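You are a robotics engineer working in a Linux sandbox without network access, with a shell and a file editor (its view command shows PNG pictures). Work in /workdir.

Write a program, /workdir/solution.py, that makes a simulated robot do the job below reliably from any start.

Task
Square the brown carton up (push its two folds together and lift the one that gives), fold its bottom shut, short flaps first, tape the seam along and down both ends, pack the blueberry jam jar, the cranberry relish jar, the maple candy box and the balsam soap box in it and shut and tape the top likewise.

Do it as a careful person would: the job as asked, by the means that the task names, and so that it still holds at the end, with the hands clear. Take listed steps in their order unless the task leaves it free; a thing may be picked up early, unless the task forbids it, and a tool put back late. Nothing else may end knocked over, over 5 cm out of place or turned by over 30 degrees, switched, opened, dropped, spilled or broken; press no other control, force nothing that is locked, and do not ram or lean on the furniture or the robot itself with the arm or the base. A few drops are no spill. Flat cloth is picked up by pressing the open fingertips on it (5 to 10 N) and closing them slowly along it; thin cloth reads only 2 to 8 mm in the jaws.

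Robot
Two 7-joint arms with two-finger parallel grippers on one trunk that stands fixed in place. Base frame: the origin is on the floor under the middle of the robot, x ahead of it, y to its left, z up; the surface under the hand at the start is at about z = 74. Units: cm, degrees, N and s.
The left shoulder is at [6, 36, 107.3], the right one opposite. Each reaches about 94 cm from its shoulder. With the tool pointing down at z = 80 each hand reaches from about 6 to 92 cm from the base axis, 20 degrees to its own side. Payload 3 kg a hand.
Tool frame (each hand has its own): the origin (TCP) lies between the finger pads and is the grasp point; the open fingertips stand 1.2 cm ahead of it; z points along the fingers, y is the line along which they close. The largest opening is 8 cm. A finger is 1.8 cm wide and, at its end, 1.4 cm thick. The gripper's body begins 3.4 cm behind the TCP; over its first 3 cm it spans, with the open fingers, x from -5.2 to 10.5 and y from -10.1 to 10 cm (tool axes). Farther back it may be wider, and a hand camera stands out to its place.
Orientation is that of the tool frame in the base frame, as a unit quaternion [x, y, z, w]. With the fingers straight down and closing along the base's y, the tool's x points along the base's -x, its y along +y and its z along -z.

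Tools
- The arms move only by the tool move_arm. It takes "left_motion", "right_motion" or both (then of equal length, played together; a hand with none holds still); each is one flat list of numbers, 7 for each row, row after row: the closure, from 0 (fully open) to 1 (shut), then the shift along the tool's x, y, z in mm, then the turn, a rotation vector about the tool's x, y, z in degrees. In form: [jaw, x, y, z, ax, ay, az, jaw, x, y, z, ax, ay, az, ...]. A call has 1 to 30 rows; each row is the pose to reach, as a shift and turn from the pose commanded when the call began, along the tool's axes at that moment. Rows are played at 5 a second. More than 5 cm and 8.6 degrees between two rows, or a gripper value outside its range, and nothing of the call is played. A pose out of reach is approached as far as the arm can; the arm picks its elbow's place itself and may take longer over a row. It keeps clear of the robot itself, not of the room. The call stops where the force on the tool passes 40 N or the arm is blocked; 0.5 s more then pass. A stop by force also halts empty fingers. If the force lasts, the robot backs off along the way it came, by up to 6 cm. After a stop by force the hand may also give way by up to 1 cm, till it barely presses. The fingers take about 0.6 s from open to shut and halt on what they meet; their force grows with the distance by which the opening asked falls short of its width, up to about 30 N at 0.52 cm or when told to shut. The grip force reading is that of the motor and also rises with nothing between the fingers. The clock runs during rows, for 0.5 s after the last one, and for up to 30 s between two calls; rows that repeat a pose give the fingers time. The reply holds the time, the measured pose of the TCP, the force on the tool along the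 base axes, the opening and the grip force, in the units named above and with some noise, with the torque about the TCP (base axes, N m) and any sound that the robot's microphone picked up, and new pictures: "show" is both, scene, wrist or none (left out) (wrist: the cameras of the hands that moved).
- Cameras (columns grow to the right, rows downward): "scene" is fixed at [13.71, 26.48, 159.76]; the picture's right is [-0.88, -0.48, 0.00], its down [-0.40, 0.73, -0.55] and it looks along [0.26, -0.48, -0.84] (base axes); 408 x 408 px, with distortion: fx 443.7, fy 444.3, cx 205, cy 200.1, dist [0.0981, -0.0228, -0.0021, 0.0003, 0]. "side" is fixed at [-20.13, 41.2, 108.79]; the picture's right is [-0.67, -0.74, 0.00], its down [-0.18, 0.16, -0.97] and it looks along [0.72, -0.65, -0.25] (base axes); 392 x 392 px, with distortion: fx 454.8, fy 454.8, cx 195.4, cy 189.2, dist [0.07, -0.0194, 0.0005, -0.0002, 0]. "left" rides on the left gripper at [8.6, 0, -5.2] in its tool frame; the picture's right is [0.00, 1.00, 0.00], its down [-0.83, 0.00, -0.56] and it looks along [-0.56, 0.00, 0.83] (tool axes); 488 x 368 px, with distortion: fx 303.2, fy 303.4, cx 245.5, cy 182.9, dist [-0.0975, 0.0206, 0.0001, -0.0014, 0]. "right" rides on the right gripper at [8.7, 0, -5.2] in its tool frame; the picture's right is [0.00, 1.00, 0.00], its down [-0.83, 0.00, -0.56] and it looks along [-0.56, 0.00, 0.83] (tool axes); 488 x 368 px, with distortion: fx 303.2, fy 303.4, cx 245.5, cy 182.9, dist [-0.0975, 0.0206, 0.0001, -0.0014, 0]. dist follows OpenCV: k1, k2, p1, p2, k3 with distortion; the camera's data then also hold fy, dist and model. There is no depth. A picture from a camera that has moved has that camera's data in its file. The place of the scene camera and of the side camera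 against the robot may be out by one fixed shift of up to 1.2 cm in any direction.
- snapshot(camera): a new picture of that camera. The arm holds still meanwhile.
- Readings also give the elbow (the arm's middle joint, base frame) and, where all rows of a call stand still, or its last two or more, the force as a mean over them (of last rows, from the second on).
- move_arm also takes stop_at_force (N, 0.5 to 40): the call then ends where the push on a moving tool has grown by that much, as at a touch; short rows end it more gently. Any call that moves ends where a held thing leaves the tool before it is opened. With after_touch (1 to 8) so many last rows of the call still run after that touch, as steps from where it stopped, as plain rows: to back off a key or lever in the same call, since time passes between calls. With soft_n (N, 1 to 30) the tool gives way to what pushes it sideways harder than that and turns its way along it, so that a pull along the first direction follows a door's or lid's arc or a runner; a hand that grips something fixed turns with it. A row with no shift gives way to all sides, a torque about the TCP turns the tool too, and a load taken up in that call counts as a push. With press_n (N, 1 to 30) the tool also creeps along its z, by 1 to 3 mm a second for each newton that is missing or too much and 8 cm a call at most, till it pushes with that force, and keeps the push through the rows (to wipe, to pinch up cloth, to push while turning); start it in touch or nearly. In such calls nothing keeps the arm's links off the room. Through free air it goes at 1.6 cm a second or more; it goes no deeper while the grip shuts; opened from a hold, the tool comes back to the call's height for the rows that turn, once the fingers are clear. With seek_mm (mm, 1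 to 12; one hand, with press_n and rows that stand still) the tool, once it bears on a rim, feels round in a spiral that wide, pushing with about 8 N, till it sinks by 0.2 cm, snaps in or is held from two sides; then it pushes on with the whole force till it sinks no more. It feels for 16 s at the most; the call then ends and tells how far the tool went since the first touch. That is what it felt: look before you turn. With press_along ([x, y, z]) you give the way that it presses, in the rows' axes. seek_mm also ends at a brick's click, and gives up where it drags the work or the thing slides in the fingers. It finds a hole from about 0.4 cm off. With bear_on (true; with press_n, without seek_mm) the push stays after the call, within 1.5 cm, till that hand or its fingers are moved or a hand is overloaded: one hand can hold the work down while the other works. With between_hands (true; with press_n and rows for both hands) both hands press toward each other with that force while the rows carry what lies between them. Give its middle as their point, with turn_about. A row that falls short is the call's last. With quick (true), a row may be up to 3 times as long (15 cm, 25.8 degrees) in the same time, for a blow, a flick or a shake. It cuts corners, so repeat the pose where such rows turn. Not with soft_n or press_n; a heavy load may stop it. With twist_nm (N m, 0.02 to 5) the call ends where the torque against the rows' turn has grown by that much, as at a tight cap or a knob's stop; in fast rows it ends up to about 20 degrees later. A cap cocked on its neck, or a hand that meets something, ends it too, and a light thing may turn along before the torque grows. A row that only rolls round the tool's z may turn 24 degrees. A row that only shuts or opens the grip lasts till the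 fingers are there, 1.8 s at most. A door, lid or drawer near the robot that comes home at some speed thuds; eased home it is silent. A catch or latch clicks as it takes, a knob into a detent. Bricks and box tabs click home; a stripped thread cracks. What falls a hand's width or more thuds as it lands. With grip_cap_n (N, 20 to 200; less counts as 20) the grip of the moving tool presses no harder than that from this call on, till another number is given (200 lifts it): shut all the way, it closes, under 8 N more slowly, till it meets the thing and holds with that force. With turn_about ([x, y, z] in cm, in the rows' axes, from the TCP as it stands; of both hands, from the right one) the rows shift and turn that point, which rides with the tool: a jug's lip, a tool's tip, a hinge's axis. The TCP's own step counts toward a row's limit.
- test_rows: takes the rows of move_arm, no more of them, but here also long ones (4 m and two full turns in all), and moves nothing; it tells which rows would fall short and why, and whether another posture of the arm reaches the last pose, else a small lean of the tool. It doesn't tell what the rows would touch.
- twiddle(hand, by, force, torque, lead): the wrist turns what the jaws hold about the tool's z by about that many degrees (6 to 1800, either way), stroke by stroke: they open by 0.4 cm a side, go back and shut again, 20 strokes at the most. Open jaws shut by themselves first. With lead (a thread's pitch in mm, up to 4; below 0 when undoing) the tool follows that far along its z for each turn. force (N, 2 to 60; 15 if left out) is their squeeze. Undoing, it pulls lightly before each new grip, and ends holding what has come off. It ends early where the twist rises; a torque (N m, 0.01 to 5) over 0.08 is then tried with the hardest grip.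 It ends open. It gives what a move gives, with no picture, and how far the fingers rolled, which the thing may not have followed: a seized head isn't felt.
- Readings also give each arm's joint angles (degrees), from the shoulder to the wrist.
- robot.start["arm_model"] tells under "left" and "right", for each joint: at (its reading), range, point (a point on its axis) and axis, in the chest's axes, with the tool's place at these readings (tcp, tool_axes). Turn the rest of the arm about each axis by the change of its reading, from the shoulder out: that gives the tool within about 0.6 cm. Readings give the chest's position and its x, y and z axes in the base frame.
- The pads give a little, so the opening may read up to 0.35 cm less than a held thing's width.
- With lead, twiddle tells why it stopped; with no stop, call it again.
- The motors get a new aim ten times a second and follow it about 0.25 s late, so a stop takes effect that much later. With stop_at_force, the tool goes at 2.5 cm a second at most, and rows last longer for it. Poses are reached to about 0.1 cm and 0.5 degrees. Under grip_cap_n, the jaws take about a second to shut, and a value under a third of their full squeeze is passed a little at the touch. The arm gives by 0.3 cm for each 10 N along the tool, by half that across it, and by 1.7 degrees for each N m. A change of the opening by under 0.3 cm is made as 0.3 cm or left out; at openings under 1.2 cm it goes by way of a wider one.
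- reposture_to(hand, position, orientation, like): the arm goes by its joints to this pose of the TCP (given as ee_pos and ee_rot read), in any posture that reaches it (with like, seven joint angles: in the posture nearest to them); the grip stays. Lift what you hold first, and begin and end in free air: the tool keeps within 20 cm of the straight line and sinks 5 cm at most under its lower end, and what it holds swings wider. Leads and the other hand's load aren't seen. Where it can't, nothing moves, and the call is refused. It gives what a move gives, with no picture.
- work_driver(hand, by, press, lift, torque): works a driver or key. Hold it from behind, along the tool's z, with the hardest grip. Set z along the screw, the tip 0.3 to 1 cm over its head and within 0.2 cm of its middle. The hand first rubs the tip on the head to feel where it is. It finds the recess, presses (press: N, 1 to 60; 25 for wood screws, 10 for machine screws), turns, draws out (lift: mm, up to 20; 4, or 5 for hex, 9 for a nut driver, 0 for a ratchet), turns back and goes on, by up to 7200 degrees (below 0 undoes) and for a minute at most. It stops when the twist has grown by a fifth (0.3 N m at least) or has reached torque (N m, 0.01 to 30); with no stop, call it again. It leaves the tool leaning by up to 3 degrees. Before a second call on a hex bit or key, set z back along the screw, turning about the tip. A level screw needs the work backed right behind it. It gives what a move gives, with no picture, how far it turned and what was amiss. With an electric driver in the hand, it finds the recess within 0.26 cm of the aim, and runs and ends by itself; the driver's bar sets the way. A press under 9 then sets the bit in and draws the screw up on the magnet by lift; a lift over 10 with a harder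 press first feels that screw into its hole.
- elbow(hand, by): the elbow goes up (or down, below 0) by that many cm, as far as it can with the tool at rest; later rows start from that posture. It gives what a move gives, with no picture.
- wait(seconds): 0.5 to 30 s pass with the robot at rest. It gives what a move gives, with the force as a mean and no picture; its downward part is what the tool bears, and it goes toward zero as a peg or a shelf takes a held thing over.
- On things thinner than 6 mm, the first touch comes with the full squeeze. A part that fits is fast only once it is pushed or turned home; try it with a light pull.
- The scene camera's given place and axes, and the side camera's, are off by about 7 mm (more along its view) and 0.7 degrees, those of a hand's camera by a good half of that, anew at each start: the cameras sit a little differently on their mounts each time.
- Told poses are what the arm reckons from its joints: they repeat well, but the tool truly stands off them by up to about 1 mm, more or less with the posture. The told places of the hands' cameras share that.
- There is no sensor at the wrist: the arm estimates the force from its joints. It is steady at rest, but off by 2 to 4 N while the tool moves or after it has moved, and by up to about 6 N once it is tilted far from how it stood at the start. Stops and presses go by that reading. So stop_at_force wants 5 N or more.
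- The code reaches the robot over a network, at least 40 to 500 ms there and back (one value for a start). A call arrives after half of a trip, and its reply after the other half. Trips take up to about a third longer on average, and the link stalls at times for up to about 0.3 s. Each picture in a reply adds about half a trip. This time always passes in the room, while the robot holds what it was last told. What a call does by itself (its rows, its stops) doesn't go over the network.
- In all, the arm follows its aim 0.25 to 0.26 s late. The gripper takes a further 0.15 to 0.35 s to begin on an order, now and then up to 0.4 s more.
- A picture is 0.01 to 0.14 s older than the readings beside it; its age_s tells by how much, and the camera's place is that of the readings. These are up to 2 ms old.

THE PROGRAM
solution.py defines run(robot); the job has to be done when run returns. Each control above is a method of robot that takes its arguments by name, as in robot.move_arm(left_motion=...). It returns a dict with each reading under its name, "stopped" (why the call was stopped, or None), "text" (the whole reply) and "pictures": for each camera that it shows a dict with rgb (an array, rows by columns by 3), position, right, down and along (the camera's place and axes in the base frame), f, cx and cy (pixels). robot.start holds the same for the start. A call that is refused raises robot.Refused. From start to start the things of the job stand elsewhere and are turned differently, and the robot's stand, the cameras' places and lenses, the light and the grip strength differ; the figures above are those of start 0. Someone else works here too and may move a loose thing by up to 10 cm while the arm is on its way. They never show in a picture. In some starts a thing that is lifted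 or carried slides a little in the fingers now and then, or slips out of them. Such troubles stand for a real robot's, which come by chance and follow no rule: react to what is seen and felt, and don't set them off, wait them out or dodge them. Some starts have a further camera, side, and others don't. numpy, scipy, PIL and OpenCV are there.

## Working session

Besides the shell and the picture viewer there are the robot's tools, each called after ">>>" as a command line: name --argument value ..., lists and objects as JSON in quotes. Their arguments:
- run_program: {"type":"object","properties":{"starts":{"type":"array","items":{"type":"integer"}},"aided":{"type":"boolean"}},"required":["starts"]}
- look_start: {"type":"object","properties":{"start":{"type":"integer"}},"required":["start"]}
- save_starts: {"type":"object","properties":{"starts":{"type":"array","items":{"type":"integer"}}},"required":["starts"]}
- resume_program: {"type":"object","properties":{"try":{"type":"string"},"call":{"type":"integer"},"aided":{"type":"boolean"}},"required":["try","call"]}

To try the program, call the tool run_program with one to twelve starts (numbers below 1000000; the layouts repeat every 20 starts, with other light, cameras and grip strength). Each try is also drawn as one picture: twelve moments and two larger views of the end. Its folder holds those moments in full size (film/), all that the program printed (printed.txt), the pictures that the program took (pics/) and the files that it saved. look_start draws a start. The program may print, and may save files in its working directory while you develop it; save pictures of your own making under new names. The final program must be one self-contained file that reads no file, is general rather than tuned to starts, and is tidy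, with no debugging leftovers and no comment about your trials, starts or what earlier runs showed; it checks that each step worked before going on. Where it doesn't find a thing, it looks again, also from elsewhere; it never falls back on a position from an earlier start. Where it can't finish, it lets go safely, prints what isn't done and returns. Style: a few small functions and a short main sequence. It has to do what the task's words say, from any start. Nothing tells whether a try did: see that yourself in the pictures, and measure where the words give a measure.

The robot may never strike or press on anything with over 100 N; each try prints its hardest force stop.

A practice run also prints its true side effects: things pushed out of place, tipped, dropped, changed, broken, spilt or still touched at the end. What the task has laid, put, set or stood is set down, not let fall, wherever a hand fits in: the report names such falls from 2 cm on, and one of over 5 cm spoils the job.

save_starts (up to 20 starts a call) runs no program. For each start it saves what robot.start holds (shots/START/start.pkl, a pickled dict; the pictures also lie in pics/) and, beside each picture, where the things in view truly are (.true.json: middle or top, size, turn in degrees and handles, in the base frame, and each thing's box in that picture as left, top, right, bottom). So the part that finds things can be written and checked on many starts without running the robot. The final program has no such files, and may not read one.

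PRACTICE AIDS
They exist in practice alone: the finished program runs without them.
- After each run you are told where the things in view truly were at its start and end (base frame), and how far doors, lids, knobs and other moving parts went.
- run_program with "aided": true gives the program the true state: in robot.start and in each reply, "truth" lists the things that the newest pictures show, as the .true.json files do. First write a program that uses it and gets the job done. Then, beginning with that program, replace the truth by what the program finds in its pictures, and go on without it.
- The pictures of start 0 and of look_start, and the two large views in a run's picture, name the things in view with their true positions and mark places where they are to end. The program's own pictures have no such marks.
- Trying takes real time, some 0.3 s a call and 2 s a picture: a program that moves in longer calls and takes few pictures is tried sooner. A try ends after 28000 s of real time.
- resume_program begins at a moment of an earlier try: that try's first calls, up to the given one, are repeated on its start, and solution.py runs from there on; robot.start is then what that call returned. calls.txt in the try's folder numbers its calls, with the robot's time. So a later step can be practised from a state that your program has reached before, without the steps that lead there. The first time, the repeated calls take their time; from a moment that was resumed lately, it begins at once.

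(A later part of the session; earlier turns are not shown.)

>>> run_program --starts '[600,601,602,603,604,605,606,607,608,609,610,611]'

```text
start 600: the program ran to its end; ended at 980 s after 377 calls; force stops 0; side effects: none; picture: runs/105_start600/film.png
truly, at the start (base frame, cm): brown carton middle [43.0, -19.0, 74.2], turned -90.0 degrees; blueberry jam jar middle [52.2, -3.2, 76.8], turned -174.0 degrees; brown carton inside top [38.0, -19.0, 81.8], turned -90.0 degrees; cranberry relish jar middle [48.5, 9.6, 76.8], turned 71.0 degrees; maple candy box middle [40.1, 0.4, 75.5], turned -177.0 degrees; balsam soap box middle [35.4, 9.4, 75.5], turned -167.0 degrees; brown carton back top flap middle [52.4, -34.0, 75.1], turned to 0.0 degrees (shut 90.0, open 0.0); brown carton right top flap middle [52.0, -37.5, 74.4], turned to -0.0 degrees (shut 90.0, open 0.0); brown carton back wall middle [43.0, -34.0, 75.1], turned to 178.0 degrees (shut 90.0, open 0.0); carton leaflet middle [77.0, -26.5, 87.3], turned -90.0 degrees; brown carton right wall middle [43.0, -37.5, 74.4], turned to 2.0 degrees (shut 90.0, open 0.0); brown carton front top flap middle [52.4, -19.0, 74.2], turned to 0.0 degrees (shut 90.0, open 0.0); brown carton left top flap middle [52.0, -15.5, 74.8], turned to 0.0 degrees (shut 90.0, open 0.0); brown carton left wall middle [43.0, -15.5, 74.8], turned to 2.0 degrees (shut 90.0, open 0.0); brown carton back bottom flap middle [33.6, -34.0, 75.1], turned to 0.0 degrees (shut 90.0, open 0.0); brown carton right bottom flap middle [34.0, -37.5, 74.4], turned to -0.0 degrees (shut 90.0, open 0.0)
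truly, at the end (base frame, cm): brown carton middle [50.0, -26.5, 79.7], turned -110.0 degrees; blueberry jam jar middle [39.7, -22.6, 77.1], turned -74.0 degrees; brown carton inside top [42.8, -23.9, 74.8], turned -110.0 degrees; cranberry relish jar middle [46.1, -25.0, 77.1], turned -1.0 degrees; maple candy box middle [38.9, -29.8, 76.2], turned 166.0 degrees; balsam soap box middle [43.8, -16.5, 76.2], turned -27.0 degrees; red tape gun middle [44.9, -59.5, 76.9], turned 11.0 degrees; brown carton right top flap middle [40.5, -30.6, 84.9], turned to 90.9 degrees (shut 90.0, open 0.0); brown carton right wall middle [39.0, -34.1, 79.7], turned to 92.3 degrees (shut 90.0, open 0.0); brown carton front top flap middle [46.4, -25.2, 85.3], turned to 90.3 degrees (shut 90.0, open 0.0); brown carton back top flap middle [39.4, -22.0, 85.3], turned to 90.4 degrees (shut 90.0, open 0.0); brown carton right bottom flap middle [40.5, -30.6, 74.5], turned to 89.7 degrees (shut 90.0, open 0.0)
truly, parts that move: brown carton back top flap turns from 90 (shut) to 0 (open) degrees: 0 at the start, -163.2 to 90.4 on the way, 90.4 at the end; brown carton right top flap turns from 90 (shut) to 0 (open) degrees: -0 at the start, -163.3 to 152.5 on the way, 90.9 at the end; brown carton back wall turns from 90 (shut) to 0 (open) degrees: 178 at the start, 45 to 178 on the way, 87.7 at the end; brown carton right wall turns from 90 (shut) to 0 (open) degrees: 2 at the start, 2 to 135 on the way, 92.3 at the end; brown carton front top flap turns from 90 (shut) to 0 (open) degrees: 0 at the start, -155.9 to 90.3 on the way, 90.3 at the end; brown carton left top flap turns from 90 (shut) to 0 (open) degrees: 0 at the start, -160 to 155 on the way, 92.3 at the end; brown carton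 left wall turns from 90 (shut) to 0 (open) degrees: 2 at the start, 2 to 135 on the way, 92.3 at the end; brown carton back bottom flap turns from 90 (shut) to 0 (open) degrees: 0 at the start, 0 to 90.5 on the way, 90 at the end
The carton is packed and taped at its bottom and top.

start 601: the program ran to its end; ended at 989 s after 393 calls; force stops 0; side effects: none; picture: runs/105_start601/film.png
truly, at the start (base frame, cm): blueberry jam jar middle [59.3, 10.3, 76.8], turned 61.0 degrees; brown carton inside top [38.0, -20.9, 81.8], turned -62.0 degrees; cranberry relish jar middle [57.9, 22.2, 76.8], turned -40.0 degrees; maple candy box middle [43.4, 9.3, 75.5], turned 104.0 degrees; balsam soap box middle [40.8, 21.1, 75.5], turned 179.0 degrees; brown carton back top flap middle [57.7, -27.4, 75.1], turned to 0.0 degrees (shut 90.0, open 0.0); brown carton right top flap middle [59.0, -30.7, 74.4], turned to -0.0 degrees (shut 90.0, open 0.0); brown carton back wall middle [49.4, -31.8, 75.1], turned to 178.0 degrees (shut 90.0, open 0.0); brown carton back bottom flap middle [41.1, -36.2, 75.1], turned to 0.0 degrees (shut 90.0, open 0.0); brown carton right bottom flap middle [43.1, -39.1, 74.4], turned to -0.0 degrees (shut 90.0, open 0.0); brown carton front top flap middle [50.6, -14.2, 74.2], turned to 0.0 degrees (shut 90.0, open 0.0); brown carton left top flap middle [48.6, -11.3, 74.8], turned to 0.0 degrees (shut 90.0, open 0.0); red tape gun middle [47.3, -52.2, 76.9], turned 12.0 degrees; brown carton left wall middle [40.7, -15.5, 74.8], turned to 2.0 degrees (shut 90.0, open 0.0); carton leaflet middle [82.2, -12.2, 87.3], turned -91.0 degrees; brown carton front bottom flap middle [34.1, -23.0, 74.2], turned to 0.0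 degrees (shut 90.0, open 0.0)
truly, at the end (base frame, cm): brown carton middle [48.9, -27.2, 79.7], turned -113.0 degrees; blueberry jam jar middle [38.8, -22.8, 77.1], turned 165.0 degrees; brown carton inside top [41.8, -24.2, 74.8], turned -113.0 degrees; cranberry relish jar middle [44.9, -25.4, 77.1], turned -129.0 degrees; maple candy box middle [37.3, -29.7, 76.2], turned 163.0 degrees; balsam soap box middle [43.2, -17.0, 76.2], turned 152.0 degrees; red tape gun middle [47.7, -52.4, 76.9], turned 12.0 degrees; brown carton right top flap middle [39.2, -30.8, 84.9], turned to 90.9 degrees (shut 90.0, open 0.0); brown carton right wall middle [37.6, -34.2, 79.7], turned to 92.2 degrees (shut 90.0, open 0.0); brown carton front top flap middle [45.4, -25.7, 85.3], turned to 90.3 degrees (shut 90.0, open 0.0); brown carton back top flap middle [38.5, -22.2, 85.3], turned to 90.4 degrees (shut 90.0, open 0.0); brown carton right bottom flap middle [39.2, -30.8, 74.5], turned to 89.7 degrees (shut 90.0, open 0.0)
truly, parts that move: brown carton back top flap turns from 90 (shut) to 0 (open) degrees: 0 at the start, -164.9 to 90.4 on the way, 90.4 at the end; brown carton right top flap turns from 90 (shut) to 0 (open) degrees: -0 at the start, -161.1 to 153.9 on the way, 90.9 at the end; brown carton back wall turns from 90 (shut) to 0 (open) degrees: 178 at the start, 45 to 178 on the way, 87.8 at the end; brown carton back bottom flap turns from 90 (shut) to 0 (open) degrees: 0 at the start, 0 to 90.4 on the way, 90 at the end; brown carton right bottom flap turns from 90 (shut) to 0 (open) degrees: -0 at the start, -0 to 152.8 on the way, 89.7 at the end; brown carton front top flap turns from 90 (shut) to 0 (open) degrees: 0 at the start, -159.5 to 90.4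 on the way, 90.3 at the end; brown carton left top flap turns from 90 (shut) to 0 (open) degrees: 0 at the start, -159.2 to 154.5 on the way, 92.3 at the end; brown carton left wall turns from 90 (shut) to 0 (open) degrees: 2 at the start, 2 to 135 on the way, 92.2 at the end
The carton is packed and taped at its bottom and top.

start 602: the program ran to its end; ended at 1001 s after 404 calls; force stops 0; side effects: none; picture: runs/105_start602/film.png
truly, at the start (base frame, cm): brown carton middle [39.1, -18.5, 74.2], turned -86.0 degrees; blueberry jam jar middle [52.7, 1.0, 76.8], turned -85.0 degrees; brown carton inside top [34.2, -18.8, 81.8], turned -86.0 degrees; cranberry relish jar middle [53.7, 10.2, 76.8], turned -114.0 degrees; maple candy box middle [37.0, 1.6, 75.5], turned -63.0 degrees; balsam soap box middle [38.6, 13.9, 75.5], turned 29.0 degrees; carton leaflet middle [74.7, -19.8, 87.3], turned -94.0 degrees; brown carton back top flap middle [49.6, -32.7, 75.1], turned to 0.0 degrees (shut 90.0, open 0.0); brown carton right top flap middle [49.5, -36.2, 74.4], turned to -0.0 degrees (shut 90.0, open 0.0); brown carton back wall middle [40.3, -33.4, 75.1], turned to 178.0 degrees (shut 90.0, open 0.0); brown carton front top flap middle [48.5, -17.7, 74.2], turned to 0.0 degrees (shut 90.0, open 0.0); brown carton left top flap middle [47.8, -14.3, 74.8], turned to 0.0 degrees (shut 90.0, open 0.0); brown carton right wall middle [40.5, -36.9, 74.4], turned to 2.0 degrees (shut 90.0, open 0.0); brown carton left wall middle [38.8, -15.0, 74.8], turned to 2.0 degrees (shut 90.0, open 0.0); red tape gun middle [43.6, -54.6, 76.9], turned 22.0 degrees; brown carton back bottom flap middle [30.9, -34.1, 75.1], turned to 0.0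 degrees (shut 90.0, open 0.0)
truly, at the end (base frame, cm): brown carton middle [49.3, -27.1, 79.7], turned -111.0 degrees; blueberry jam jar middle [38.9, -23.0, 77.1], turned 24.0 degrees; brown carton inside top [42.1, -24.4, 74.8], turned -111.0 degrees; cranberry relish jar middle [45.5, -25.8, 77.1], turned 169.0 degrees; maple candy box middle [38.0, -30.2, 76.2], turned -15.0 degrees; balsam soap box middle [43.0, -17.2, 76.2], turned 153.0 degrees; red tape gun middle [44.1, -54.6, 76.9], turned 23.0 degrees; brown carton right top flap middle [39.7, -31.0, 84.8], turned to 91.4 degrees (shut 90.0, open 0.0); brown carton right wall middle [38.2, -34.5, 79.7], turned to 92.3 degrees (shut 90.0, open 0.0); brown carton front top flap middle [45.7, -25.7, 85.3], turned to 90.3 degrees (shut 90.0, open 0.0); brown carton back top flap middle [38.7, -22.4, 85.3], turned to 90.5 degrees (shut 90.0, open 0.0)
truly, parts that move: brown carton back top flap turns from 90 (shut) to 0 (open) degrees: 0 at the start, -164.1 to 90.5 on the way, 90.5 at the end; brown carton right top flap turns from 90 (shut) to 0 (open) degrees: -0 at the start, -161.4 to 153.3 on the way, 91.4 at the end; brown carton back wall turns from 90 (shut) to 0 (open) degrees: 178 at the start, 45 to 178 on the way, 87.7 at the end; brown carton front top flap turns from 90 (shut) to 0 (open) degrees: 0 at the start, -156 to 90.4 on the way, 90.3 at the end; brown carton left top flap turns from 90 (shut) to 0 (open) degrees: 0 at the start, -159.3 to 158.4 on the way, 96.1 at the end; brown carton right wall turns from 90 (shut) to 0 (open) degrees: 2 at the start, 2 to 135 on the way, 92.3 at the end; brown carton left wall turns from 90 (shut) to 0 (open) degrees: 2 at the start, 2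 to 135 on the way, 92.3 at the end; brown carton back bottom flap turns from 90 (shut) to 0 (open) degrees: 0 at the start, 0 to 90.5 on the way, 90 at the end
the blueberry jam jar slipped; it is taken up again
The carton is packed and taped at its bottom and top.

start 603: the program ran to its end; ended at 972 s after 409 calls; force stops 0; side effects: balsam soap box was let fall 2 cm into its place; picture: runs/105_start603/film.png
truly, at the start (base frame, cm): brown carton middle [37.0, -19.2, 74.2], turned -93.0 degrees; blueberry jam jar middle [50.2, -1.8, 76.8], turned -100.0 degrees; brown carton inside top [32.0, -19.0, 81.8], turned -93.0 degrees; cranberry relish jar middle [47.2, 15.4, 76.8], turned -37.0 degrees; maple candy box middle [37.0, 0.2, 75.5], turned 63.0 degrees; balsam soap box middle [34.6, 12.6, 75.5], turned -129.0 degrees; carton leaflet middle [74.0, -33.3, 87.3], turned -82.0 degrees; brown carton back top flap middle [45.6, -34.7, 75.1], turned to 0.0 degrees (shut 90.0, open 0.0); brown carton right top flap middle [45.0, -38.2, 74.4], turned to -0.0 degrees (shut 90.0, open 0.0); red tape gun middle [42.7, -59.9, 76.9], turned 25.0 degrees; brown carton back wall middle [36.2, -34.2, 75.1], turned to 178.0 degrees (shut 90.0, open 0.0); brown carton right wall middle [36.0, -37.7, 74.4], turned to 2.0 degrees (shut 90.0, open 0.0); brown carton front top flap middle [46.3, -19.7, 74.2], turned to 0.0 degrees (shut 90.0, open 0.0); brown carton left top flap middle [46.1, -16.2, 74.8], turned to 0.0 degrees (shut 90.0, open 0.0); brown carton right bottom flap middle [27.0, -37.3, 74.4], turned to -0.0 degrees (shut 90.0, open 0.0); brown carton back bottom flap middle [26.8, -33.7, 75.1], turned to 0.0 degrees (shut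 90.0, open 0.0)
truly, at the end (base frame, cm): brown carton middle [49.4, -26.9, 79.7], turned -109.0 degrees; blueberry jam jar middle [38.8, -23.1, 77.1], turned 0.0 degrees; brown carton inside top [42.1, -24.4, 74.8], turned -109.0 degrees; cranberry relish jar middle [45.2, -25.1, 77.1], turned -111.0 degrees; maple candy box middle [38.0, -30.2, 76.2], turned 166.0 degrees; balsam soap box middle [42.9, -17.1, 76.2], turned -25.0 degrees; red tape gun middle [43.6, -59.5, 76.9], turned 23.0 degrees; brown carton right top flap middle [40.0, -31.1, 84.8], turned to 91.2 degrees (shut 90.0, open 0.0); brown carton right wall middle [38.6, -34.7, 79.7], turned to 92.2 degrees (shut 90.0, open 0.0); brown carton front top flap middle [45.8, -25.7, 85.3], turned to 90.3 degrees (shut 90.0, open 0.0); brown carton back top flap middle [38.7, -22.6, 85.3], turned to 90.4 degrees (shut 90.0, open 0.0); brown carton right bottom flap middle [40.0, -31.1, 74.5], turned to 89.7 degrees (shut 90.0, open 0.0); carton leaflet middle [74.0, -33.3, 87.3], turned -82.0 degrees
truly, parts that move: brown carton back top flap turns from 90 (shut) to 0 (open) degrees: 0 at the start, -162.8 to 90.4 on the way, 90.4 at the end; brown carton right top flap turns from 90 (shut) to 0 (open) degrees: -0 at the start, -163.2 to 154.8 on the way, 91.2 at the end; brown carton back wall turns from 90 (shut) to 0 (open) degrees: 178 at the start, 45 to 178 on the way, 87.8 at the end; brown carton right wall turns from 90 (shut) to 0 (open) degrees: 2 at the start, 2 to 135 on the way, 92.2 at the end; brown carton front top flap turns from 90 (shut) to 0 (open) degrees: 0 at the start, -156.1 to 90.4 on the way, 90.3 at the end; brown carton left top flap turns from 90 (shut) to 0 (open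) degrees: 0 at the start, -159 to 156.2 on the way, 93.9 at the end; brown carton right bottom flap turns from 90 (shut) to 0 (open) degrees: -0 at the start, -0.3 to 155 on the way, 89.7 at the end; brown carton back bottom flap turns from 90 (shut) to 0 (open) degrees: 0 at the start, 0 to 90.5 on the way, 90 at the end
the tape gun slipped; it is taken up again
The carton is packed and taped at its bottom and top.

start 604: the program ran to its end; ended at 1009 s after 381 calls; force stops 0; side effects: none; picture: runs/105_start604/film.png
truly, at the start (base frame, cm): brown carton middle [40.5, -11.3, 74.2], turned -101.0 degrees; blueberry jam jar middle [51.6, 14.1, 76.8], turned 64.0 degrees; brown carton inside top [35.6, -10.3, 81.8], turned -101.0 degrees; cranberry relish jar middle [51.6, 25.6, 76.8], turned -179.0 degrees; maple candy box middle [40.8, 9.9, 75.5], turned 135.0 degrees; balsam soap box middle [36.6, 19.6, 75.5], turned -4.0 degrees; carton leaflet middle [72.4, -17.2, 87.3], turned -97.0 degrees; brown carton back top flap middle [46.9, -27.7, 75.1], turned to 0.0 degrees (shut 90.0, open 0.0); brown carton right top flap middle [45.9, -31.1, 74.4], turned to -0.0 degrees (shut 90.0, open 0.0); brown carton front top flap middle [49.7, -13.0, 74.2], turned to 0.0 degrees (shut 90.0, open 0.0); brown carton left top flap middle [50.0, -9.5, 74.8], turned to 0.0 degrees (shut 90.0, open 0.0); brown carton back wall middle [37.7, -26.0, 75.1], turned to 178.0 degrees (shut 90.0, open 0.0); brown carton right wall middle [37.0, -29.5, 74.4], turned to 2.0 degrees (shut 90.0, open 0.0); red tape gun middle [42.4, -49.3, 76.9], turned 12.0 degrees; brown carton left wall middle [41.1, -7.8, 74.8], turned to 2.0 degrees (shut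 90.0, open 0.0); brown carton left bottom flap middle [32.3, -6.1, 74.8], turned to 0.0 degrees (shut 90.0, open 0.0)
truly, at the end (base frame, cm): brown carton middle [48.9, -27.2, 79.7], turned -110.0 degrees; blueberry jam jar middle [38.0, -23.3, 77.1], turned 168.0 degrees; brown carton inside top [41.7, -24.6, 74.8], turned -110.0 degrees; cranberry relish jar middle [44.8, -25.8, 77.1], turned 93.0 degrees; maple candy box middle [37.7, -30.5, 76.2], turned 166.0 degrees; balsam soap box middle [42.3, -17.5, 76.2], turned -25.0 degrees; red tape gun middle [42.6, -49.3, 76.9], turned 12.0 degrees; brown carton right top flap middle [39.4, -31.3, 84.6], turned to 94.5 degrees (shut 90.0, open 0.0); brown carton right wall middle [38.0, -34.8, 79.7], turned to 92.3 degrees (shut 90.0, open 0.0); brown carton front top flap middle [45.3, -25.9, 85.3], turned to 90.4 degrees (shut 90.0, open 0.0); brown carton back top flap middle [38.3, -22.7, 85.3], turned to 90.5 degrees (shut 90.0, open 0.0)
truly, parts that move: brown carton back top flap turns from 90 (shut) to 0 (open) degrees: 0 at the start, -161.9 to 90.5 on the way, 90.5 at the end; brown carton right top flap turns from 90 (shut) to 0 (open) degrees: -0 at the start, -162.9 to 158.1 on the way, 94.5 at the end; brown carton front top flap turns from 90 (shut) to 0 (open) degrees: 0 at the start, -159.3 to 90.4 on the way, 90.4 at the end; brown carton left top flap turns from 90 (shut) to 0 (open) degrees: 0 at the start, -160.6 to 158 on the way, 95.3 at the end; brown carton back wall turns from 90 (shut) to 0 (open) degrees: 178 at the start, 45 to 178 on the way, 87.7 at the end; brown carton right wall turns from 90 (shut) to 0 (open) degrees: 2 at the start, 2 to 135 on the way, 92.3 at the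 end; brown carton left wall turns from 90 (shut) to 0 (open) degrees: 2 at the start, 2 to 135 on the way, 92.3 at the end; brown carton left bottom flap turns from 90 (shut) to 0 (open) degrees: 0 at the start, -0.2 to 154.6 on the way, 89.7 at the end
The carton is packed and taped at its bottom and top.

start 605: the program ran to its end; ended at 882 s after 351 calls; force stops 0; side effects: none; picture: runs/105_start605/film.png
truly, at the start (base frame, cm): brown carton middle [44.5, -11.2, 74.2], turned -97.0 degrees; blueberry jam jar middle [49.2, 14.5, 76.8], turned 161.0 degrees; brown carton inside top [39.5, -10.6, 81.8], turned -97.0 degrees; cranberry relish jar middle [54.5, 26.2, 76.8], turned -32.0 degrees; maple candy box middle [31.3, 10.1, 75.5], turned 90.0 degrees; balsam soap box middle [37.1, 24.2, 75.5], turned 124.0 degrees; carton leaflet middle [74.6, -16.4, 87.3], turned -97.0 degrees; brown carton left top flap middle [53.8, -8.8, 74.8], turned to 0.0 degrees (shut 90.0, open 0.0); brown carton front top flap middle [53.8, -12.3, 74.2], turned to 0.0 degrees (shut 90.0, open 0.0); brown carton back top flap middle [52.0, -27.2, 75.1], turned to 0.0 degrees (shut 90.0, open 0.0); brown carton right top flap middle [51.2, -30.7, 74.4], turned to -0.0 degrees (shut 90.0, open 0.0); brown carton left wall middle [44.9, -7.7, 74.8], turned to 2.0 degrees (shut 90.0, open 0.0); brown carton back wall middle [42.7, -26.1, 75.1], turned to 178.0 degrees (shut 90.0, open 0.0); brown carton right wall middle [42.3, -29.6, 74.4], turned to 2.0 degrees (shut 90.0, open 0.0); brown carton left bottom flap middle [35.9, -6.7, 74.8], turned to 0.0 degrees (shut 90.0, open 0.0); brown carton front bottom flap middle [35.1, -10.1, 74.2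], turned to 0.0 degrees (shut 90.0, open 0.0)
truly, at the end (base frame, cm): brown carton middle [48.9, -27.1, 79.7], turned -111.0 degrees; blueberry jam jar middle [38.2, -22.9, 77.1], turned -95.0 degrees; brown carton inside top [41.8, -24.3, 74.8], turned -111.0 degrees; cranberry relish jar middle [44.7, -25.0, 77.1], turned -122.0 degrees; maple candy box middle [37.9, -30.1, 76.2], turned 164.0 degrees; balsam soap box middle [43.1, -16.9, 76.2], turned 154.0 degrees; red tape gun middle [41.8, -50.3, 76.9], turned 7.0 degrees; brown carton right top flap middle [39.4, -31.0, 84.8], turned to 91.4 degrees (shut 90.0, open 0.0); brown carton right wall middle [37.8, -34.4, 79.7], turned to 92.2 degrees (shut 90.0, open 0.0); brown carton front top flap middle [45.4, -25.7, 85.3], turned to 90.3 degrees (shut 90.0, open 0.0); brown carton back top flap middle [38.4, -22.3, 85.3], turned to 90.5 degrees (shut 90.0, open 0.0)
truly, parts that move: brown carton left top flap turns from 90 (shut) to 0 (open) degrees: 0 at the start, -160.4 to 157.3 on the way, 94.6 at the end; brown carton front top flap turns from 90 (shut) to 0 (open) degrees: 0 at the start, -156.6 to 90.4 on the way, 90.3 at the end; brown carton back top flap turns from 90 (shut) to 0 (open) degrees: 0 at the start, -156.9 to 90.5 on the way, 90.5 at the end; brown carton right top flap turns from 90 (shut) to 0 (open) degrees: -0 at the start, -162.9 to 152.1 on the way, 91.4 at the end; brown carton left wall turns from 90 (shut) to 0 (open) degrees: 2 at the start, 2 to 135 on the way, 92.2 at the end; brown carton back wall turns from 90 (shut) to 0 (open) degrees: 178 at the start, 45 to 178 on the way, 87.8 at the end; brown carton right wall turns from 90 (shut) to 0 (open) degrees: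 2 at the start, 2 to 135 on the way, 92.2 at the end; brown carton left bottom flap turns from 90 (shut) to 0 (open) degrees: 0 at the start, -0.6 to 154.2 on the way, 89.7 at the end
The carton is packed and taped at its bottom and top.

start 606: the program ran to its end; ended at 912 s after 345 calls; force stops 0; side effects: none; picture: runs/105_start606/film.png
truly, at the start (base frame, cm): brown carton middle [61.3, -20.5, 74.2], turned -106.0 degrees; blueberry jam jar middle [73.5, 4.1, 76.8], turned 84.0 degrees; brown carton inside top [56.5, -19.1, 81.8], turned -106.0 degrees; cranberry relish jar middle [73.7, 13.9, 76.8], turned -109.0 degrees; maple candy box middle [60.0, 3.6, 75.5], turned 170.0 degrees; balsam soap box middle [55.7, 18.0, 75.5], turned 60.0 degrees; brown carton back wall middle [57.2, -34.9, 75.1], turned to 178.0 degrees (shut 90.0, open 0.0); brown carton back top flap middle [66.3, -37.5, 75.1], turned to 0.0 degrees (shut 90.0, open 0.0); brown carton back bottom flap middle [48.2, -32.4, 75.1], turned to 0.0 degrees (shut 90.0, open 0.0); brown carton right bottom flap middle [47.6, -35.8, 74.4], turned to -0.0 degrees (shut 90.0, open 0.0); brown carton front top flap middle [70.3, -23.0, 74.2], turned to 0.0 degrees (shut 90.0, open 0.0); red tape gun middle [65.4, -55.4, 76.9], turned 10.0 degrees; brown carton left wall middle [62.3, -17.1, 74.8], turned to 2.0 degrees (shut 90.0, open 0.0); brown carton left top flap middle [70.9, -19.5, 74.8], turned to 0.0 degrees (shut 90.0, open 0.0); brown carton front bottom flap middle [52.3, -17.9, 74.2], turned to 0.0 degrees (shut 90.0, open 0.0); brown carton left bottom flap middle [53.6, -14.7, 74.8], turned to 0.0 degrees (shut 90.0, open 0.0)
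truly, at the end (base frame, cm): brown carton middle [57.3, -28.8, 79.7], turned -116.0 degrees; blueberry jam jar middle [48.0, -23.5, 77.1], turned -178.0 degrees; brown carton inside top [50.4, -25.5, 74.8], turned -116.0 degrees; cranberry relish jar middle [54.5, -26.8, 77.1], turned 163.0 degrees; maple candy box middle [46.5, -30.5, 76.2], turned 160.0 degrees; balsam soap box middle [52.3, -18.2, 76.2], turned 148.0 degrees; brown carton right top flap middle [47.4, -31.9, 85.1], turned to 87.7 degrees (shut 90.0, open 0.0); brown carton front top flap middle [55.7, -28.0, 88.7], turned to 27.3 degrees (shut 90.0, open 0.0); brown carton right wall middle [45.6, -35.3, 79.7], turned to 91.9 degrees (shut 90.0, open 0.0); brown carton back top flap middle [45.1, -22.4, 88.7], turned to 25.7 degrees (shut 90.0, open 0.0); red tape gun middle [65.5, -55.6, 76.9], turned 12.0 degrees; brown carton right bottom flap middle [47.4, -31.9, 74.5], turned to 89.7 degrees (shut 90.0, open 0.0)
truly, parts that move: brown carton back wall turns from 90 (shut) to 0 (open) degrees: 178 at the start, 45 to 178 on the way, 88.1 at the end; brown carton back top flap turns from 90 (shut) to 0 (open) degrees: 0 at the start, -164.2 to 90.5 on the way, 25.7 at the end; brown carton back bottom flap turns from 90 (shut) to 0 (open) degrees: 0 at the start, 0 to 90.4 on the way, 90 at the end; brown carton right bottom flap turns from 90 (shut) to 0 (open) degrees: -0 at the start, -0.1 to 155 on the way, 89.7 at the end; brown carton front top flap turns from 90 (shut) to 0 (open) degrees: 0 at the start, -159.4 to 90.4 on the way, 27.3 at the end; brown carton left wall turns from 90 (shut) to 0 (open) degrees: 2 at the start, 2 to 135 on the way, 91.9 at the end; brown carton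 left top flap turns from 90 (shut) to 0 (open) degrees: 0 at the start, -158.7 to 159.9 on the way, 97.5 at the end; brown carton front bottom flap turns from 90 (shut) to 0 (open) degrees: 0 at the start, 0 to 90.4 on the way, 90 at the end
Stopped: right hand out of reach, approached as far as the arm can: row 7 (row 7: the arm is stretched; short by 1.3 cm and 2.0 degrees). Not done: shut and tape its top, put the tape gun back.

start 607: the program ran to its end; ended at 880 s after 380 calls; force stops 0; side effects: none; picture: runs/105_start607/film.png
truly, at the start (base frame, cm): brown carton middle [42.2, -9.6, 74.2], turned -81.0 degrees; blueberry jam jar middle [52.5, 7.7, 76.8], turned -65.0 degrees; brown carton inside top [37.3, -10.3, 81.8], turned -81.0 degrees; cranberry relish jar middle [51.5, 16.6, 76.8], turned -77.0 degrees; maple candy box middle [31.8, 8.7, 75.5], turned 148.0 degrees; balsam soap box middle [42.6, 13.1, 75.5], turned -65.0 degrees; brown carton back top flap middle [53.8, -22.9, 75.1], turned to 0.0 degrees (shut 90.0, open 0.0); brown carton back wall middle [44.6, -24.4, 75.1], turned to 178.0 degrees (shut 90.0, open 0.0); brown carton back bottom flap middle [35.3, -25.8, 75.1], turned to 0.0 degrees (shut 90.0, open 0.0); brown carton front top flap middle [51.5, -8.1, 74.2], turned to 0.0 degrees (shut 90.0, open 0.0); carton leaflet middle [77.1, -21.6, 87.3], turned -100.0 degrees; brown carton left top flap middle [50.6, -4.7, 74.8], turned to 0.0 degrees (shut 90.0, open 0.0); brown carton left wall middle [41.7, -6.1, 74.8], turned to 2.0 degrees (shut 90.0, open 0.0); brown carton front bottom flap middle [33.0, -11.0, 74.2], turned to 0.0 degrees (shut 90.0, open 0.0); red tape gun middle [44.7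, -49.6, 76.9], turned 12.0 degrees; brown carton left bottom flap middle [32.8, -7.5, 74.8], turned to 0.0 degrees (shut 90.0, open 0.0)
truly, at the end (base frame, cm): brown carton middle [49.5, -26.8, 79.7], turned -110.0 degrees; blueberry jam jar middle [38.9, -22.6, 77.1], turned 43.0 degrees; brown carton inside top [42.3, -24.2, 74.8], turned -110.0 degrees; cranberry relish jar middle [45.4, -25.2, 77.1], turned -154.0 degrees; maple candy box middle [38.3, -29.9, 76.2], turned 166.0 degrees; balsam soap box middle [43.2, -16.8, 76.2], turned -25.0 degrees; red tape gun middle [45.1, -49.7, 76.9], turned 12.0 degrees; brown carton right top flap middle [40.0, -30.9, 84.8], turned to 92.1 degrees (shut 90.0, open 0.0); brown carton right wall middle [38.6, -34.4, 79.7], turned to 92.3 degrees (shut 90.0, open 0.0); brown carton front top flap middle [45.9, -25.5, 85.3], turned to 90.3 degrees (shut 90.0, open 0.0); brown carton back top flap middle [38.9, -22.3, 85.3], turned to 90.4 degrees (shut 90.0, open 0.0)
truly, parts that move: brown carton back top flap turns from 90 (shut) to 0 (open) degrees: 0 at the start, -161.7 to 90.4 on the way, 90.4 at the end; brown carton back wall turns from 90 (shut) to 0 (open) degrees: 178 at the start, 45 to 178 on the way, 87.7 at the end; brown carton back bottom flap turns from 90 (shut) to 0 (open) degrees: 0 at the start, 0 to 90.4 on the way, 90 at the end; brown carton front top flap turns from 90 (shut) to 0 (open) degrees: 0 at the start, -157.6 to 90.4 on the way, 90.3 at the end; brown carton left top flap turns from 90 (shut) to 0 (open) degrees: 0 at the start, -159.9 to 155.2 on the way, 92.7 at the end; brown carton left wall turns from 90 (shut) to 0 (open) degrees: 2 at the start, 2 to 135 on the way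, 92.3 at the end; brown carton front bottom flap turns from 90 (shut) to 0 (open) degrees: 0 at the start, 0 to 90.5 on the way, 90 at the end; brown carton left bottom flap turns from 90 (shut) to 0 (open) degrees: 0 at the start, -0.3 to 151.5 on the way, 89.7 at the end
The carton is packed and taped at its bottom and top.

start 608: the program ran to its end; ended at 1011 s after 445 calls; force stops 0; side effects: none; picture: runs/105_start608/film.png
truly, at the start (base frame, cm): brown carton middle [41.9, -14.9, 74.2], turned -80.0 degrees; blueberry jam jar middle [57.8, 3.2, 76.8], turned -20.0 degrees; brown carton inside top [37.0, -15.8, 81.8], turned -80.0 degrees; cranberry relish jar middle [55.2, 12.6, 76.8], turned 150.0 degrees; maple candy box middle [39.0, 4.0, 75.5], turned -80.0 degrees; balsam soap box middle [45.0, 17.3, 75.5], turned 51.0 degrees; brown carton back top flap middle [53.8, -28.0, 75.1], turned to 0.0 degrees (shut 90.0, open 0.0); brown carton right top flap middle [54.0, -31.5, 74.4], turned to -0.0 degrees (shut 90.0, open 0.0); brown carton front top flap middle [51.2, -13.3, 74.2], turned to 0.0 degrees (shut 90.0, open 0.0); brown carton back wall middle [44.6, -29.7, 75.1], turned to 178.0 degrees (shut 90.0, open 0.0); brown carton left top flap middle [50.2, -9.9, 74.8], turned to 0.0 degrees (shut 90.0, open 0.0); brown carton right wall middle [45.2, -33.1, 74.4], turned to 2.0 degrees (shut 90.0, open 0.0); carton leaflet middle [82.2, -13.7, 87.3], turned -100.0 degrees; brown carton left wall middle [41.3, -11.4, 74.8], turned to 2.0 degrees (shut 90.0, open 0.0); brown carton back bottom flap middle [35.3, -31.3, 75.1], turned to 0.0 degrees (shut 90.0, open 0.0); brown carton right bottom flap middle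 [36.3, -34.7, 74.4], turned to -0.0 degrees (shut 90.0, open 0.0)
truly, at the end (base frame, cm): brown carton middle [49.6, -26.7, 79.7], turned -109.0 degrees; blueberry jam jar middle [38.9, -22.7, 77.1], turned 95.0 degrees; brown carton inside top [42.4, -24.3, 74.8], turned -109.0 degrees; cranberry relish jar middle [45.5, -25.1, 77.1], turned 116.0 degrees; maple candy box middle [38.1, -30.1, 76.2], turned -12.0 degrees; balsam soap box middle [43.1, -17.1, 76.2], turned 154.0 degrees; red tape gun middle [48.2, -50.3, 76.9], turned 24.0 degrees; brown carton right top flap middle [40.2, -31.0, 84.7], turned to 92.9 degrees (shut 90.0, open 0.0); brown carton right wall middle [38.9, -34.6, 79.7], turned to 92.2 degrees (shut 90.0, open 0.0); brown carton front top flap middle [46.0, -25.5, 85.3], turned to 90.3 degrees (shut 90.0, open 0.0); brown carton back top flap middle [38.9, -22.5, 85.3], turned to 90.4 degrees (shut 90.0, open 0.0)
truly, parts that move: brown carton back top flap turns from 90 (shut) to 0 (open) degrees: 0 at the start, -164.1 to 90.4 on the way, 90.4 at the end; brown carton right top flap turns from 90 (shut) to 0 (open) degrees: -0 at the start, -161.9 to 156.3 on the way, 92.9 at the end; brown carton front top flap turns from 90 (shut) to 0 (open) degrees: 0 at the start, -162.2 to 90.4 on the way, 90.3 at the end; brown carton back wall turns from 90 (shut) to 0 (open) degrees: 178 at the start, 45 to 178 on the way, 87.8 at the end; brown carton left top flap turns from 90 (shut) to 0 (open) degrees: 0 at the start, -157.9 to 153.5 on the way, 92.5 at the end; brown carton right wall turns from 90 (shut) to 0 (open) degrees: 2 at the start, 2 to 135 on the way, 92.2 at the end; brown carton left wall turns from 90 (shut) to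 0 (open) degrees: 2 at the start, 2 to 135 on the way, 92.2 at the end; brown carton back bottom flap turns from 90 (shut) to 0 (open) degrees: 0 at the start, 0 to 90.4 on the way, 90 at the end
the tape gun slipped; it is taken up again
The carton is packed and taped at its bottom and top.

start 609: the program ran to its end; ended at 1025 s after 427 calls; force stops 0; side effects: none; picture: runs/105_start609/film.png
truly, at the start (base frame, cm): brown carton middle [38.8, -10.1, 74.2], turned -11.0 degrees; blueberry jam jar middle [50.5, 13.7, 76.8], turned -41.0 degrees; brown carton inside top [37.9, -14.9, 81.8], turned -11.0 degrees; cranberry relish jar middle [53.7, 30.1, 76.8], turned 58.0 degrees; maple candy box middle [32.8, 12.6, 75.5], turned 161.0 degrees; balsam soap box middle [39.4, 24.4, 75.5], turned -111.0 degrees; carton leaflet middle [77.7, -10.6, 87.3], turned -97.0 degrees; brown carton right wall middle [57.0, -13.7, 74.4], turned to 2.0 degrees (shut 90.0, open 0.0); brown carton back wall middle [53.5, -13.0, 75.1], turned to 178.0 degrees (shut 90.0, open 0.0); brown carton right top flap middle [58.7, -4.8, 74.4], turned to -0.0 degrees (shut 90.0, open 0.0); brown carton right bottom flap middle [55.2, -22.5, 74.4], turned to -0.0 degrees (shut 90.0, open 0.0); brown carton back top flap middle [55.4, -3.8, 75.1], turned to 0.0 degrees (shut 90.0, open 0.0); brown carton back bottom flap middle [51.7, -22.2, 75.1], turned to 0.0 degrees (shut 90.0, open 0.0); brown carton front top flap middle [40.7, -0.9, 74.2], turned to 0.0 degrees (shut 90.0, open 0.0); brown carton left top flap middle [37.1, -0.6, 74.8], turned to 0.0 degrees (shut 90.0, open 0.0); red tape gun middle [45.2, -37.3, 76.9], turned 14.0 degrees
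truly, at the end (base frame, cm): brown carton middle [53.3, -15.6, 79.7], turned -108.0 degrees; blueberry jam jar middle [41.9, -12.0, 77.1], turned 67.0 degrees; brown carton inside top [46.0, -13.2, 74.8], turned -108.0 degrees; cranberry relish jar middle [49.5, -13.6, 77.1], turned -33.0 degrees; maple candy box middle [42.2, -19.1, 76.2], turned 168.0 degrees; balsam soap box middle [46.6, -5.6, 76.2], turned -24.0 degrees; brown carton left top flap middle [48.2, -5.9, 84.5], turned to 96.8 degrees (shut 90.0, open 0.0); red tape gun middle [45.2, -37.3, 76.9], turned 15.0 degrees; brown carton left wall middle [49.5, -2.3, 79.7], turned to 92.2 degrees (shut 90.0, open 0.0); brown carton back top flap middle [42.5, -11.5, 85.3], turned to 90.5 degrees (shut 90.0, open 0.0); brown carton right top flap middle [44.0, -20.0, 84.8], turned to 91.9 degrees (shut 90.0, open 0.0); brown carton front top flap middle [49.7, -14.4, 85.3], turned to 90.3 degrees (shut 90.0, open 0.0); brown carton right wall middle [42.7, -23.6, 79.7], turned to 92.2 degrees (shut 90.0, open 0.0); brown carton back wall middle [38.9, -10.3, 79.7], turned to 87.8 degrees (shut 90.0, open 0.0)
truly, parts that move: brown carton right wall turns from 90 (shut) to 0 (open) degrees: 2 at the start, 2 to 135 on the way, 92.2 at the end; brown carton back wall turns from 90 (shut) to 0 (open) degrees: 178 at the start, 45 to 178 on the way, 87.8 at the end; brown carton right top flap turns from 90 (shut) to 0 (open) degrees: -0 at the start, -161.2 to 154.6 on the way, 91.9 at the end; brown carton right bottom flap turns from 90 (shut) to 0 (open) degrees: -0 at the start, -0.5 to 154.3 on the way, 89.7 at the end; brown carton back top flap turns from 90 (shut) to 0 (open) degrees: 0 at the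 start, -160.7 to 90.5 on the way, 90.5 at the end; brown carton back bottom flap turns from 90 (shut) to 0 (open) degrees: 0 at the start, 0 to 90.5 on the way, 90 at the end; brown carton front top flap turns from 90 (shut) to 0 (open) degrees: 0 at the start, -161.4 to 90.4 on the way, 90.3 at the end; brown carton left top flap turns from 90 (shut) to 0 (open) degrees: 0 at the start, -159 to 158.9 on the way, 96.8 at the end
The carton is packed and taped at its bottom and top.

start 610: the program ran to its end; ended at 886 s after 379 calls; force stops 0; side effects: none; picture: runs/105_start610/film.png
truly, at the start (base frame, cm): brown carton middle [43.0, -14.0, 74.2], turned -90.0 degrees; blueberry jam jar middle [50.8, 2.1, 76.8], turned 144.0 degrees; brown carton inside top [38.0, -14.0, 81.8], turned -90.0 degrees; cranberry relish jar middle [54.1, 17.2, 76.8], turned -132.0 degrees; maple candy box middle [37.2, 3.5, 75.5], turned 135.0 degrees; balsam soap box middle [32.2, 15.3, 75.5], turned 59.0 degrees; brown carton back top flap middle [52.4, -29.0, 75.1], turned to 0.0 degrees (shut 90.0, open 0.0); brown carton right top flap middle [52.0, -32.5, 74.4], turned to -0.0 degrees (shut 90.0, open 0.0); brown carton front top flap middle [52.4, -14.0, 74.2], turned to 0.0 degrees (shut 90.0, open 0.0); carton leaflet middle [77.0, -21.5, 87.3], turned -90.0 degrees; brown carton back wall middle [43.0, -29.0, 75.1], turned to 178.0 degrees (shut 90.0, open 0.0); brown carton left top flap middle [52.0, -10.5, 74.8], turned to 0.0 degrees (shut 90.0, open 0.0); brown carton right wall middle [43.0, -32.5, 74.4], turned to 2.0 degrees (shut 90.0, open 0.0); brown carton left wall middle [43.0, -10.5, 74.8], turned to 2.0 degrees (shut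 90.0, open 0.0); brown carton back bottom flap middle [33.6, -29.0, 75.1], turned to 0.0 degrees (shut 90.0, open 0.0); brown carton right bottom flap middle [34.0, -32.5, 74.4], turned to -0.0 degrees (shut 90.0, open 0.0)
truly, at the end (base frame, cm): brown carton middle [49.0, -27.4, 79.7], turned -112.0 degrees; blueberry jam jar middle [38.3, -23.0, 77.1], turned -107.0 degrees; brown carton inside top [41.9, -24.6, 74.8], turned -112.0 degrees; cranberry relish jar middle [44.9, -25.6, 77.1], turned 146.0 degrees; maple candy box middle [37.7, -30.4, 76.2], turned 164.0 degrees; balsam soap box middle [43.0, -17.3, 76.2], turned 152.0 degrees; red tape gun middle [44.7, -54.3, 76.9], turned 10.0 degrees; brown carton right top flap middle [39.4, -31.2, 84.6], turned to 95.2 degrees (shut 90.0, open 0.0); brown carton right wall middle [37.8, -34.7, 79.7], turned to 92.2 degrees (shut 90.0, open 0.0); brown carton front top flap middle [45.4, -26.0, 85.3], turned to 90.4 degrees (shut 90.0, open 0.0); brown carton back top flap middle [38.5, -22.6, 85.3], turned to 90.5 degrees (shut 90.0, open 0.0); brown carton right bottom flap middle [39.4, -31.2, 74.5], turned to 89.7 degrees (shut 90.0, open 0.0)
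truly, parts that move: brown carton back top flap turns from 90 (shut) to 0 (open) degrees: 0 at the start, -163.1 to 90.5 on the way, 90.5 at the end; brown carton right top flap turns from 90 (shut) to 0 (open) degrees: -0 at the start, -161.7 to 158.3 on the way, 95.2 at the end; brown carton front top flap turns from 90 (shut) to 0 (open) degrees: 0 at the start, -159.8 to 90.5 on the way, 90.4 at the end; brown carton back wall turns from 90 (shut) to 0 (open) degrees: 178 at the start, 45 to 178 on the way, 87.8 at the end; brown carton left top flap turns from 90 (shut) to 0 (open) degrees: 0 at the start, -159.4 to 157 on the way, 94.5 at the end; brown carton right wall turns from 90 (shut) to 0 (open) degrees: 2 at the start, 2 to 135 on the way, 92.2 at the end; brown carton left wall turns from 90 (shut) to 0 (open) degrees: 2 at the start, 2 to 135 on the way, 92.2 at the end; brown carton back bottom flap turns from 90 (shut) to 0 (open) degrees: 0 at the start, 0 to 90.5 on the way, 90 at the end
The carton is packed and taped at its bottom and top.

start 611: the program ran to its end; ended at 1135 s after 469 calls; force stops 0; side effects: none; picture: runs/105_start611/film.png
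truly, at the start (base frame, cm): brown carton middle [48.0, -4.0, 74.2], turned -90.0 degrees; blueberry jam jar middle [52.2, 15.1, 76.8], turned 102.0 degrees; brown carton inside top [43.0, -4.0, 81.8], turned -90.0 degrees; cranberry relish jar middle [53.1, 24.0, 76.8], turned -40.0 degrees; maple candy box middle [36.0, 18.7, 75.5], turned 67.0 degrees; balsam soap box middle [43.7, 29.7, 75.5], turned -169.0 degrees; brown carton left wall middle [48.0, -0.5, 74.8], turned to 2.0 degrees (shut 90.0, open 0.0); brown carton back wall middle [48.0, -19.0, 75.1], turned to 178.0 degrees (shut 90.0, open 0.0); brown carton left bottom flap middle [39.0, -0.5, 74.8], turned to 0.0 degrees (shut 90.0, open 0.0); brown carton left top flap middle [57.0, -0.5, 74.8], turned to 0.0 degrees (shut 90.0, open 0.0); brown carton front bottom flap middle [38.6, -4.0, 74.2], turned to 0.0 degrees (shut 90.0, open 0.0); brown carton front top flap middle [57.4, -4.0, 74.2], turned to 0.0 degrees (shut 90.0, open 0.0); brown carton back bottom flap middle [38.6, -19.0, 75.1], turned to 0.0 degrees (shut 90.0, open 0.0); brown carton back top flap middle [57.4, -19.0, 75.1], turned to 0.0 degrees (shut 90.0, open 0.0); brown carton right wall middle [48.0, -22.5, 74.4], turned to 2.0 degrees (shut 90.0, open 0.0); brown carton right bottom flap middle [39.0, -22.5, 74.4], turned to -0.0 degrees (shut 90.0, open 0.0)
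truly, at the end (base frame, cm): brown carton middle [51.7, -22.3, 79.7], turned -106.0 degrees; blueberry jam jar middle [40.9, -19.2, 77.1], turned -150.0 degrees; brown carton inside top [44.3, -20.1, 74.8], turned -106.0 degrees; cranberry relish jar middle [47.6, -20.7, 77.1], turned -123.0 degrees; maple candy box middle [41.2, -26.3, 76.2], turned 170.0 degrees; balsam soap box middle [44.4, -12.5, 76.2], turned 158.0 degrees; red tape gun middle [49.7, -44.6, 76.9], turned 10.0 degrees; brown carton right top flap middle [42.5, -27.0, 84.6], turned to 94.6 degrees (shut 90.0, open 0.0); brown carton right wall middle [41.3, -30.6, 79.7], turned to 92.3 degrees (shut 90.0, open 0.0); brown carton front top flap middle [48.0, -21.2, 85.3], turned to 90.4 degrees (shut 90.0, open 0.0); brown carton left top flap middle [46.3, -12.7, 84.8], turned to 91.8 degrees (shut 90.0, open 0.0); brown carton left wall middle [47.5, -9.1, 79.7], turned to 92.3 degrees (shut 90.0, open 0.0)
truly, parts that move: brown carton left wall turns from 90 (shut) to 0 (open) degrees: 2 at the start, 2 to 135 on the way, 92.3 at the end; brown carton back wall turns from 90 (shut) to 0 (open) degrees: 178 at the start, 45 to 178 on the way, 87.7 at the end; brown carton left bottom flap turns from 90 (shut) to 0 (open) degrees: 0 at the start, -0.1 to 155.8 on the way, 89.7 at the end; brown carton left top flap turns from 90 (shut) to 0 (open) degrees: 0 at the start, -160.5 to 154.5 on the way, 91.8 at the end; brown carton front bottom flap turns from 90 (shut) to 0 (open) degrees: 0 at the start, 0 to 90.4 on the way, 90 at the end; brown carton front top flap turns from 90 (shut) to 0 (open) degrees: 0 at the start, -158.9 to 90.4 on the way, 90.4 at the end; brown carton back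 bottom flap turns from 90 (shut) to 0 (open) degrees: 0 at the start, 0 to 90.5 on the way, 90 at the end; brown carton back top flap turns from 90 (shut) to 0 (open) degrees: 0 at the start, -161.7 to 90.4 on the way, 90.4 at the end
the tape gun slipped; it is taken up again
The carton is packed and taped at its bottom and top.
```

```bash
cd /workdir; ls runs/105_start606; tail -40 runs/105_start606/calls.txt | cut -c1-220; cat tmp/g4.py
```

```text
calls.txt
film
film.png
pics
printed.txt
solution.py
306 813.5 s reposture_to
307 815.6 s move_arm
308 816.0 s snapshot
309 817.3 s move_arm
310 819.4 s reposture_to
311 823.9 s move_arm
312 832.2 s move_arm
313 833.4 s move_arm
314 835.9 s move_arm
315 839.3 s move_arm
316 842.4 s move_arm
317 843.5 s move_arm
318 844.6 s move_arm
319 846.2 s move_arm
320 846.6 s snapshot
321 850.0 s reposture_to
322 851.3 s move_arm
323 851.7 s snapshot
324 856.7 s move_arm
325 857.1 s snapshot
326 861.0 s move_arm
327 863.4 s move_arm
328 865.0 s move_arm
329 866.1 s move_arm
330 866.5 s snapshot
331 873.6 s move_arm
332 877.3 s move_arm
333 877.7 s snapshot
334 880.3 s move_arm
335 882.2 s wait
336 884.7 s move_arm
337 891.7 s move_arm
338 893.0 s move_arm
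339 895.5 s move_arm
340 897.9 s move_arm
341 900.9 s move_arm
342 903.8 s move_arm
343 905.3 s move_arm
344 908.0 s reposture_to
345 912.3 s reposture_to
from g1 import *
import sys
out=[]
for r in sys.argv[1:]:
    R=names(r,'right'); P=[json.load(open(f'/workdir/runs/{r}/pics/{n}.json')) for n in R]; row=[]
    for i in range(2,len(R)-2):
        zs=[P[j]['position'][2] for j in (i,i+1,i+2)]
        for z in (BOTTOM_UP,UPRIGHT):
            if max(abs(np.array(zs)-z-26))<0.6 and P[i+1]['along'][2]>-0.97:
                a,b=vec(*P[i+1]['position']),vec(*P[i+2]['position']); d=b-a
                box=Frame(vec(*(a+b)[:2]/2,np.degrees(np.arctan2(d[1],d[0])),0),z)
                for end,k in ((-1,i+1),(1,i+2)):
                    v=V(r,R[k]); pts=np.array([[box.at(11.35*end,w,q) for w in np.arange(-9,9,.1)] for q in np.arange(4,-14,-.1)])
                    im=v.sample(pic(r,R[k])['rgb'],pts); im=np.ascontiguousarray(np.clip(im*(170/np.median(im[70:130,...,0])),0,255).astype(np.uint8))
                    for q in range(0,180,10): cv2.line(im,(0,q),(5,q),(0,0,255))
                    cv2.putText(im,f"{r[9:]} {'B' if z>90 else 'T'} {'L' if end<0 else 'R'}",(10,175),0,.45,(0,0,0)); row.append(im)
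    out+=row
out+=[out[0]*0]*(-len(out)%8)
Image.fromarray(np.vstack([np.hstack(out[i:i+8]) for i in range(0,len(out),8)])).save('/workdir/tmp/a.png')
```

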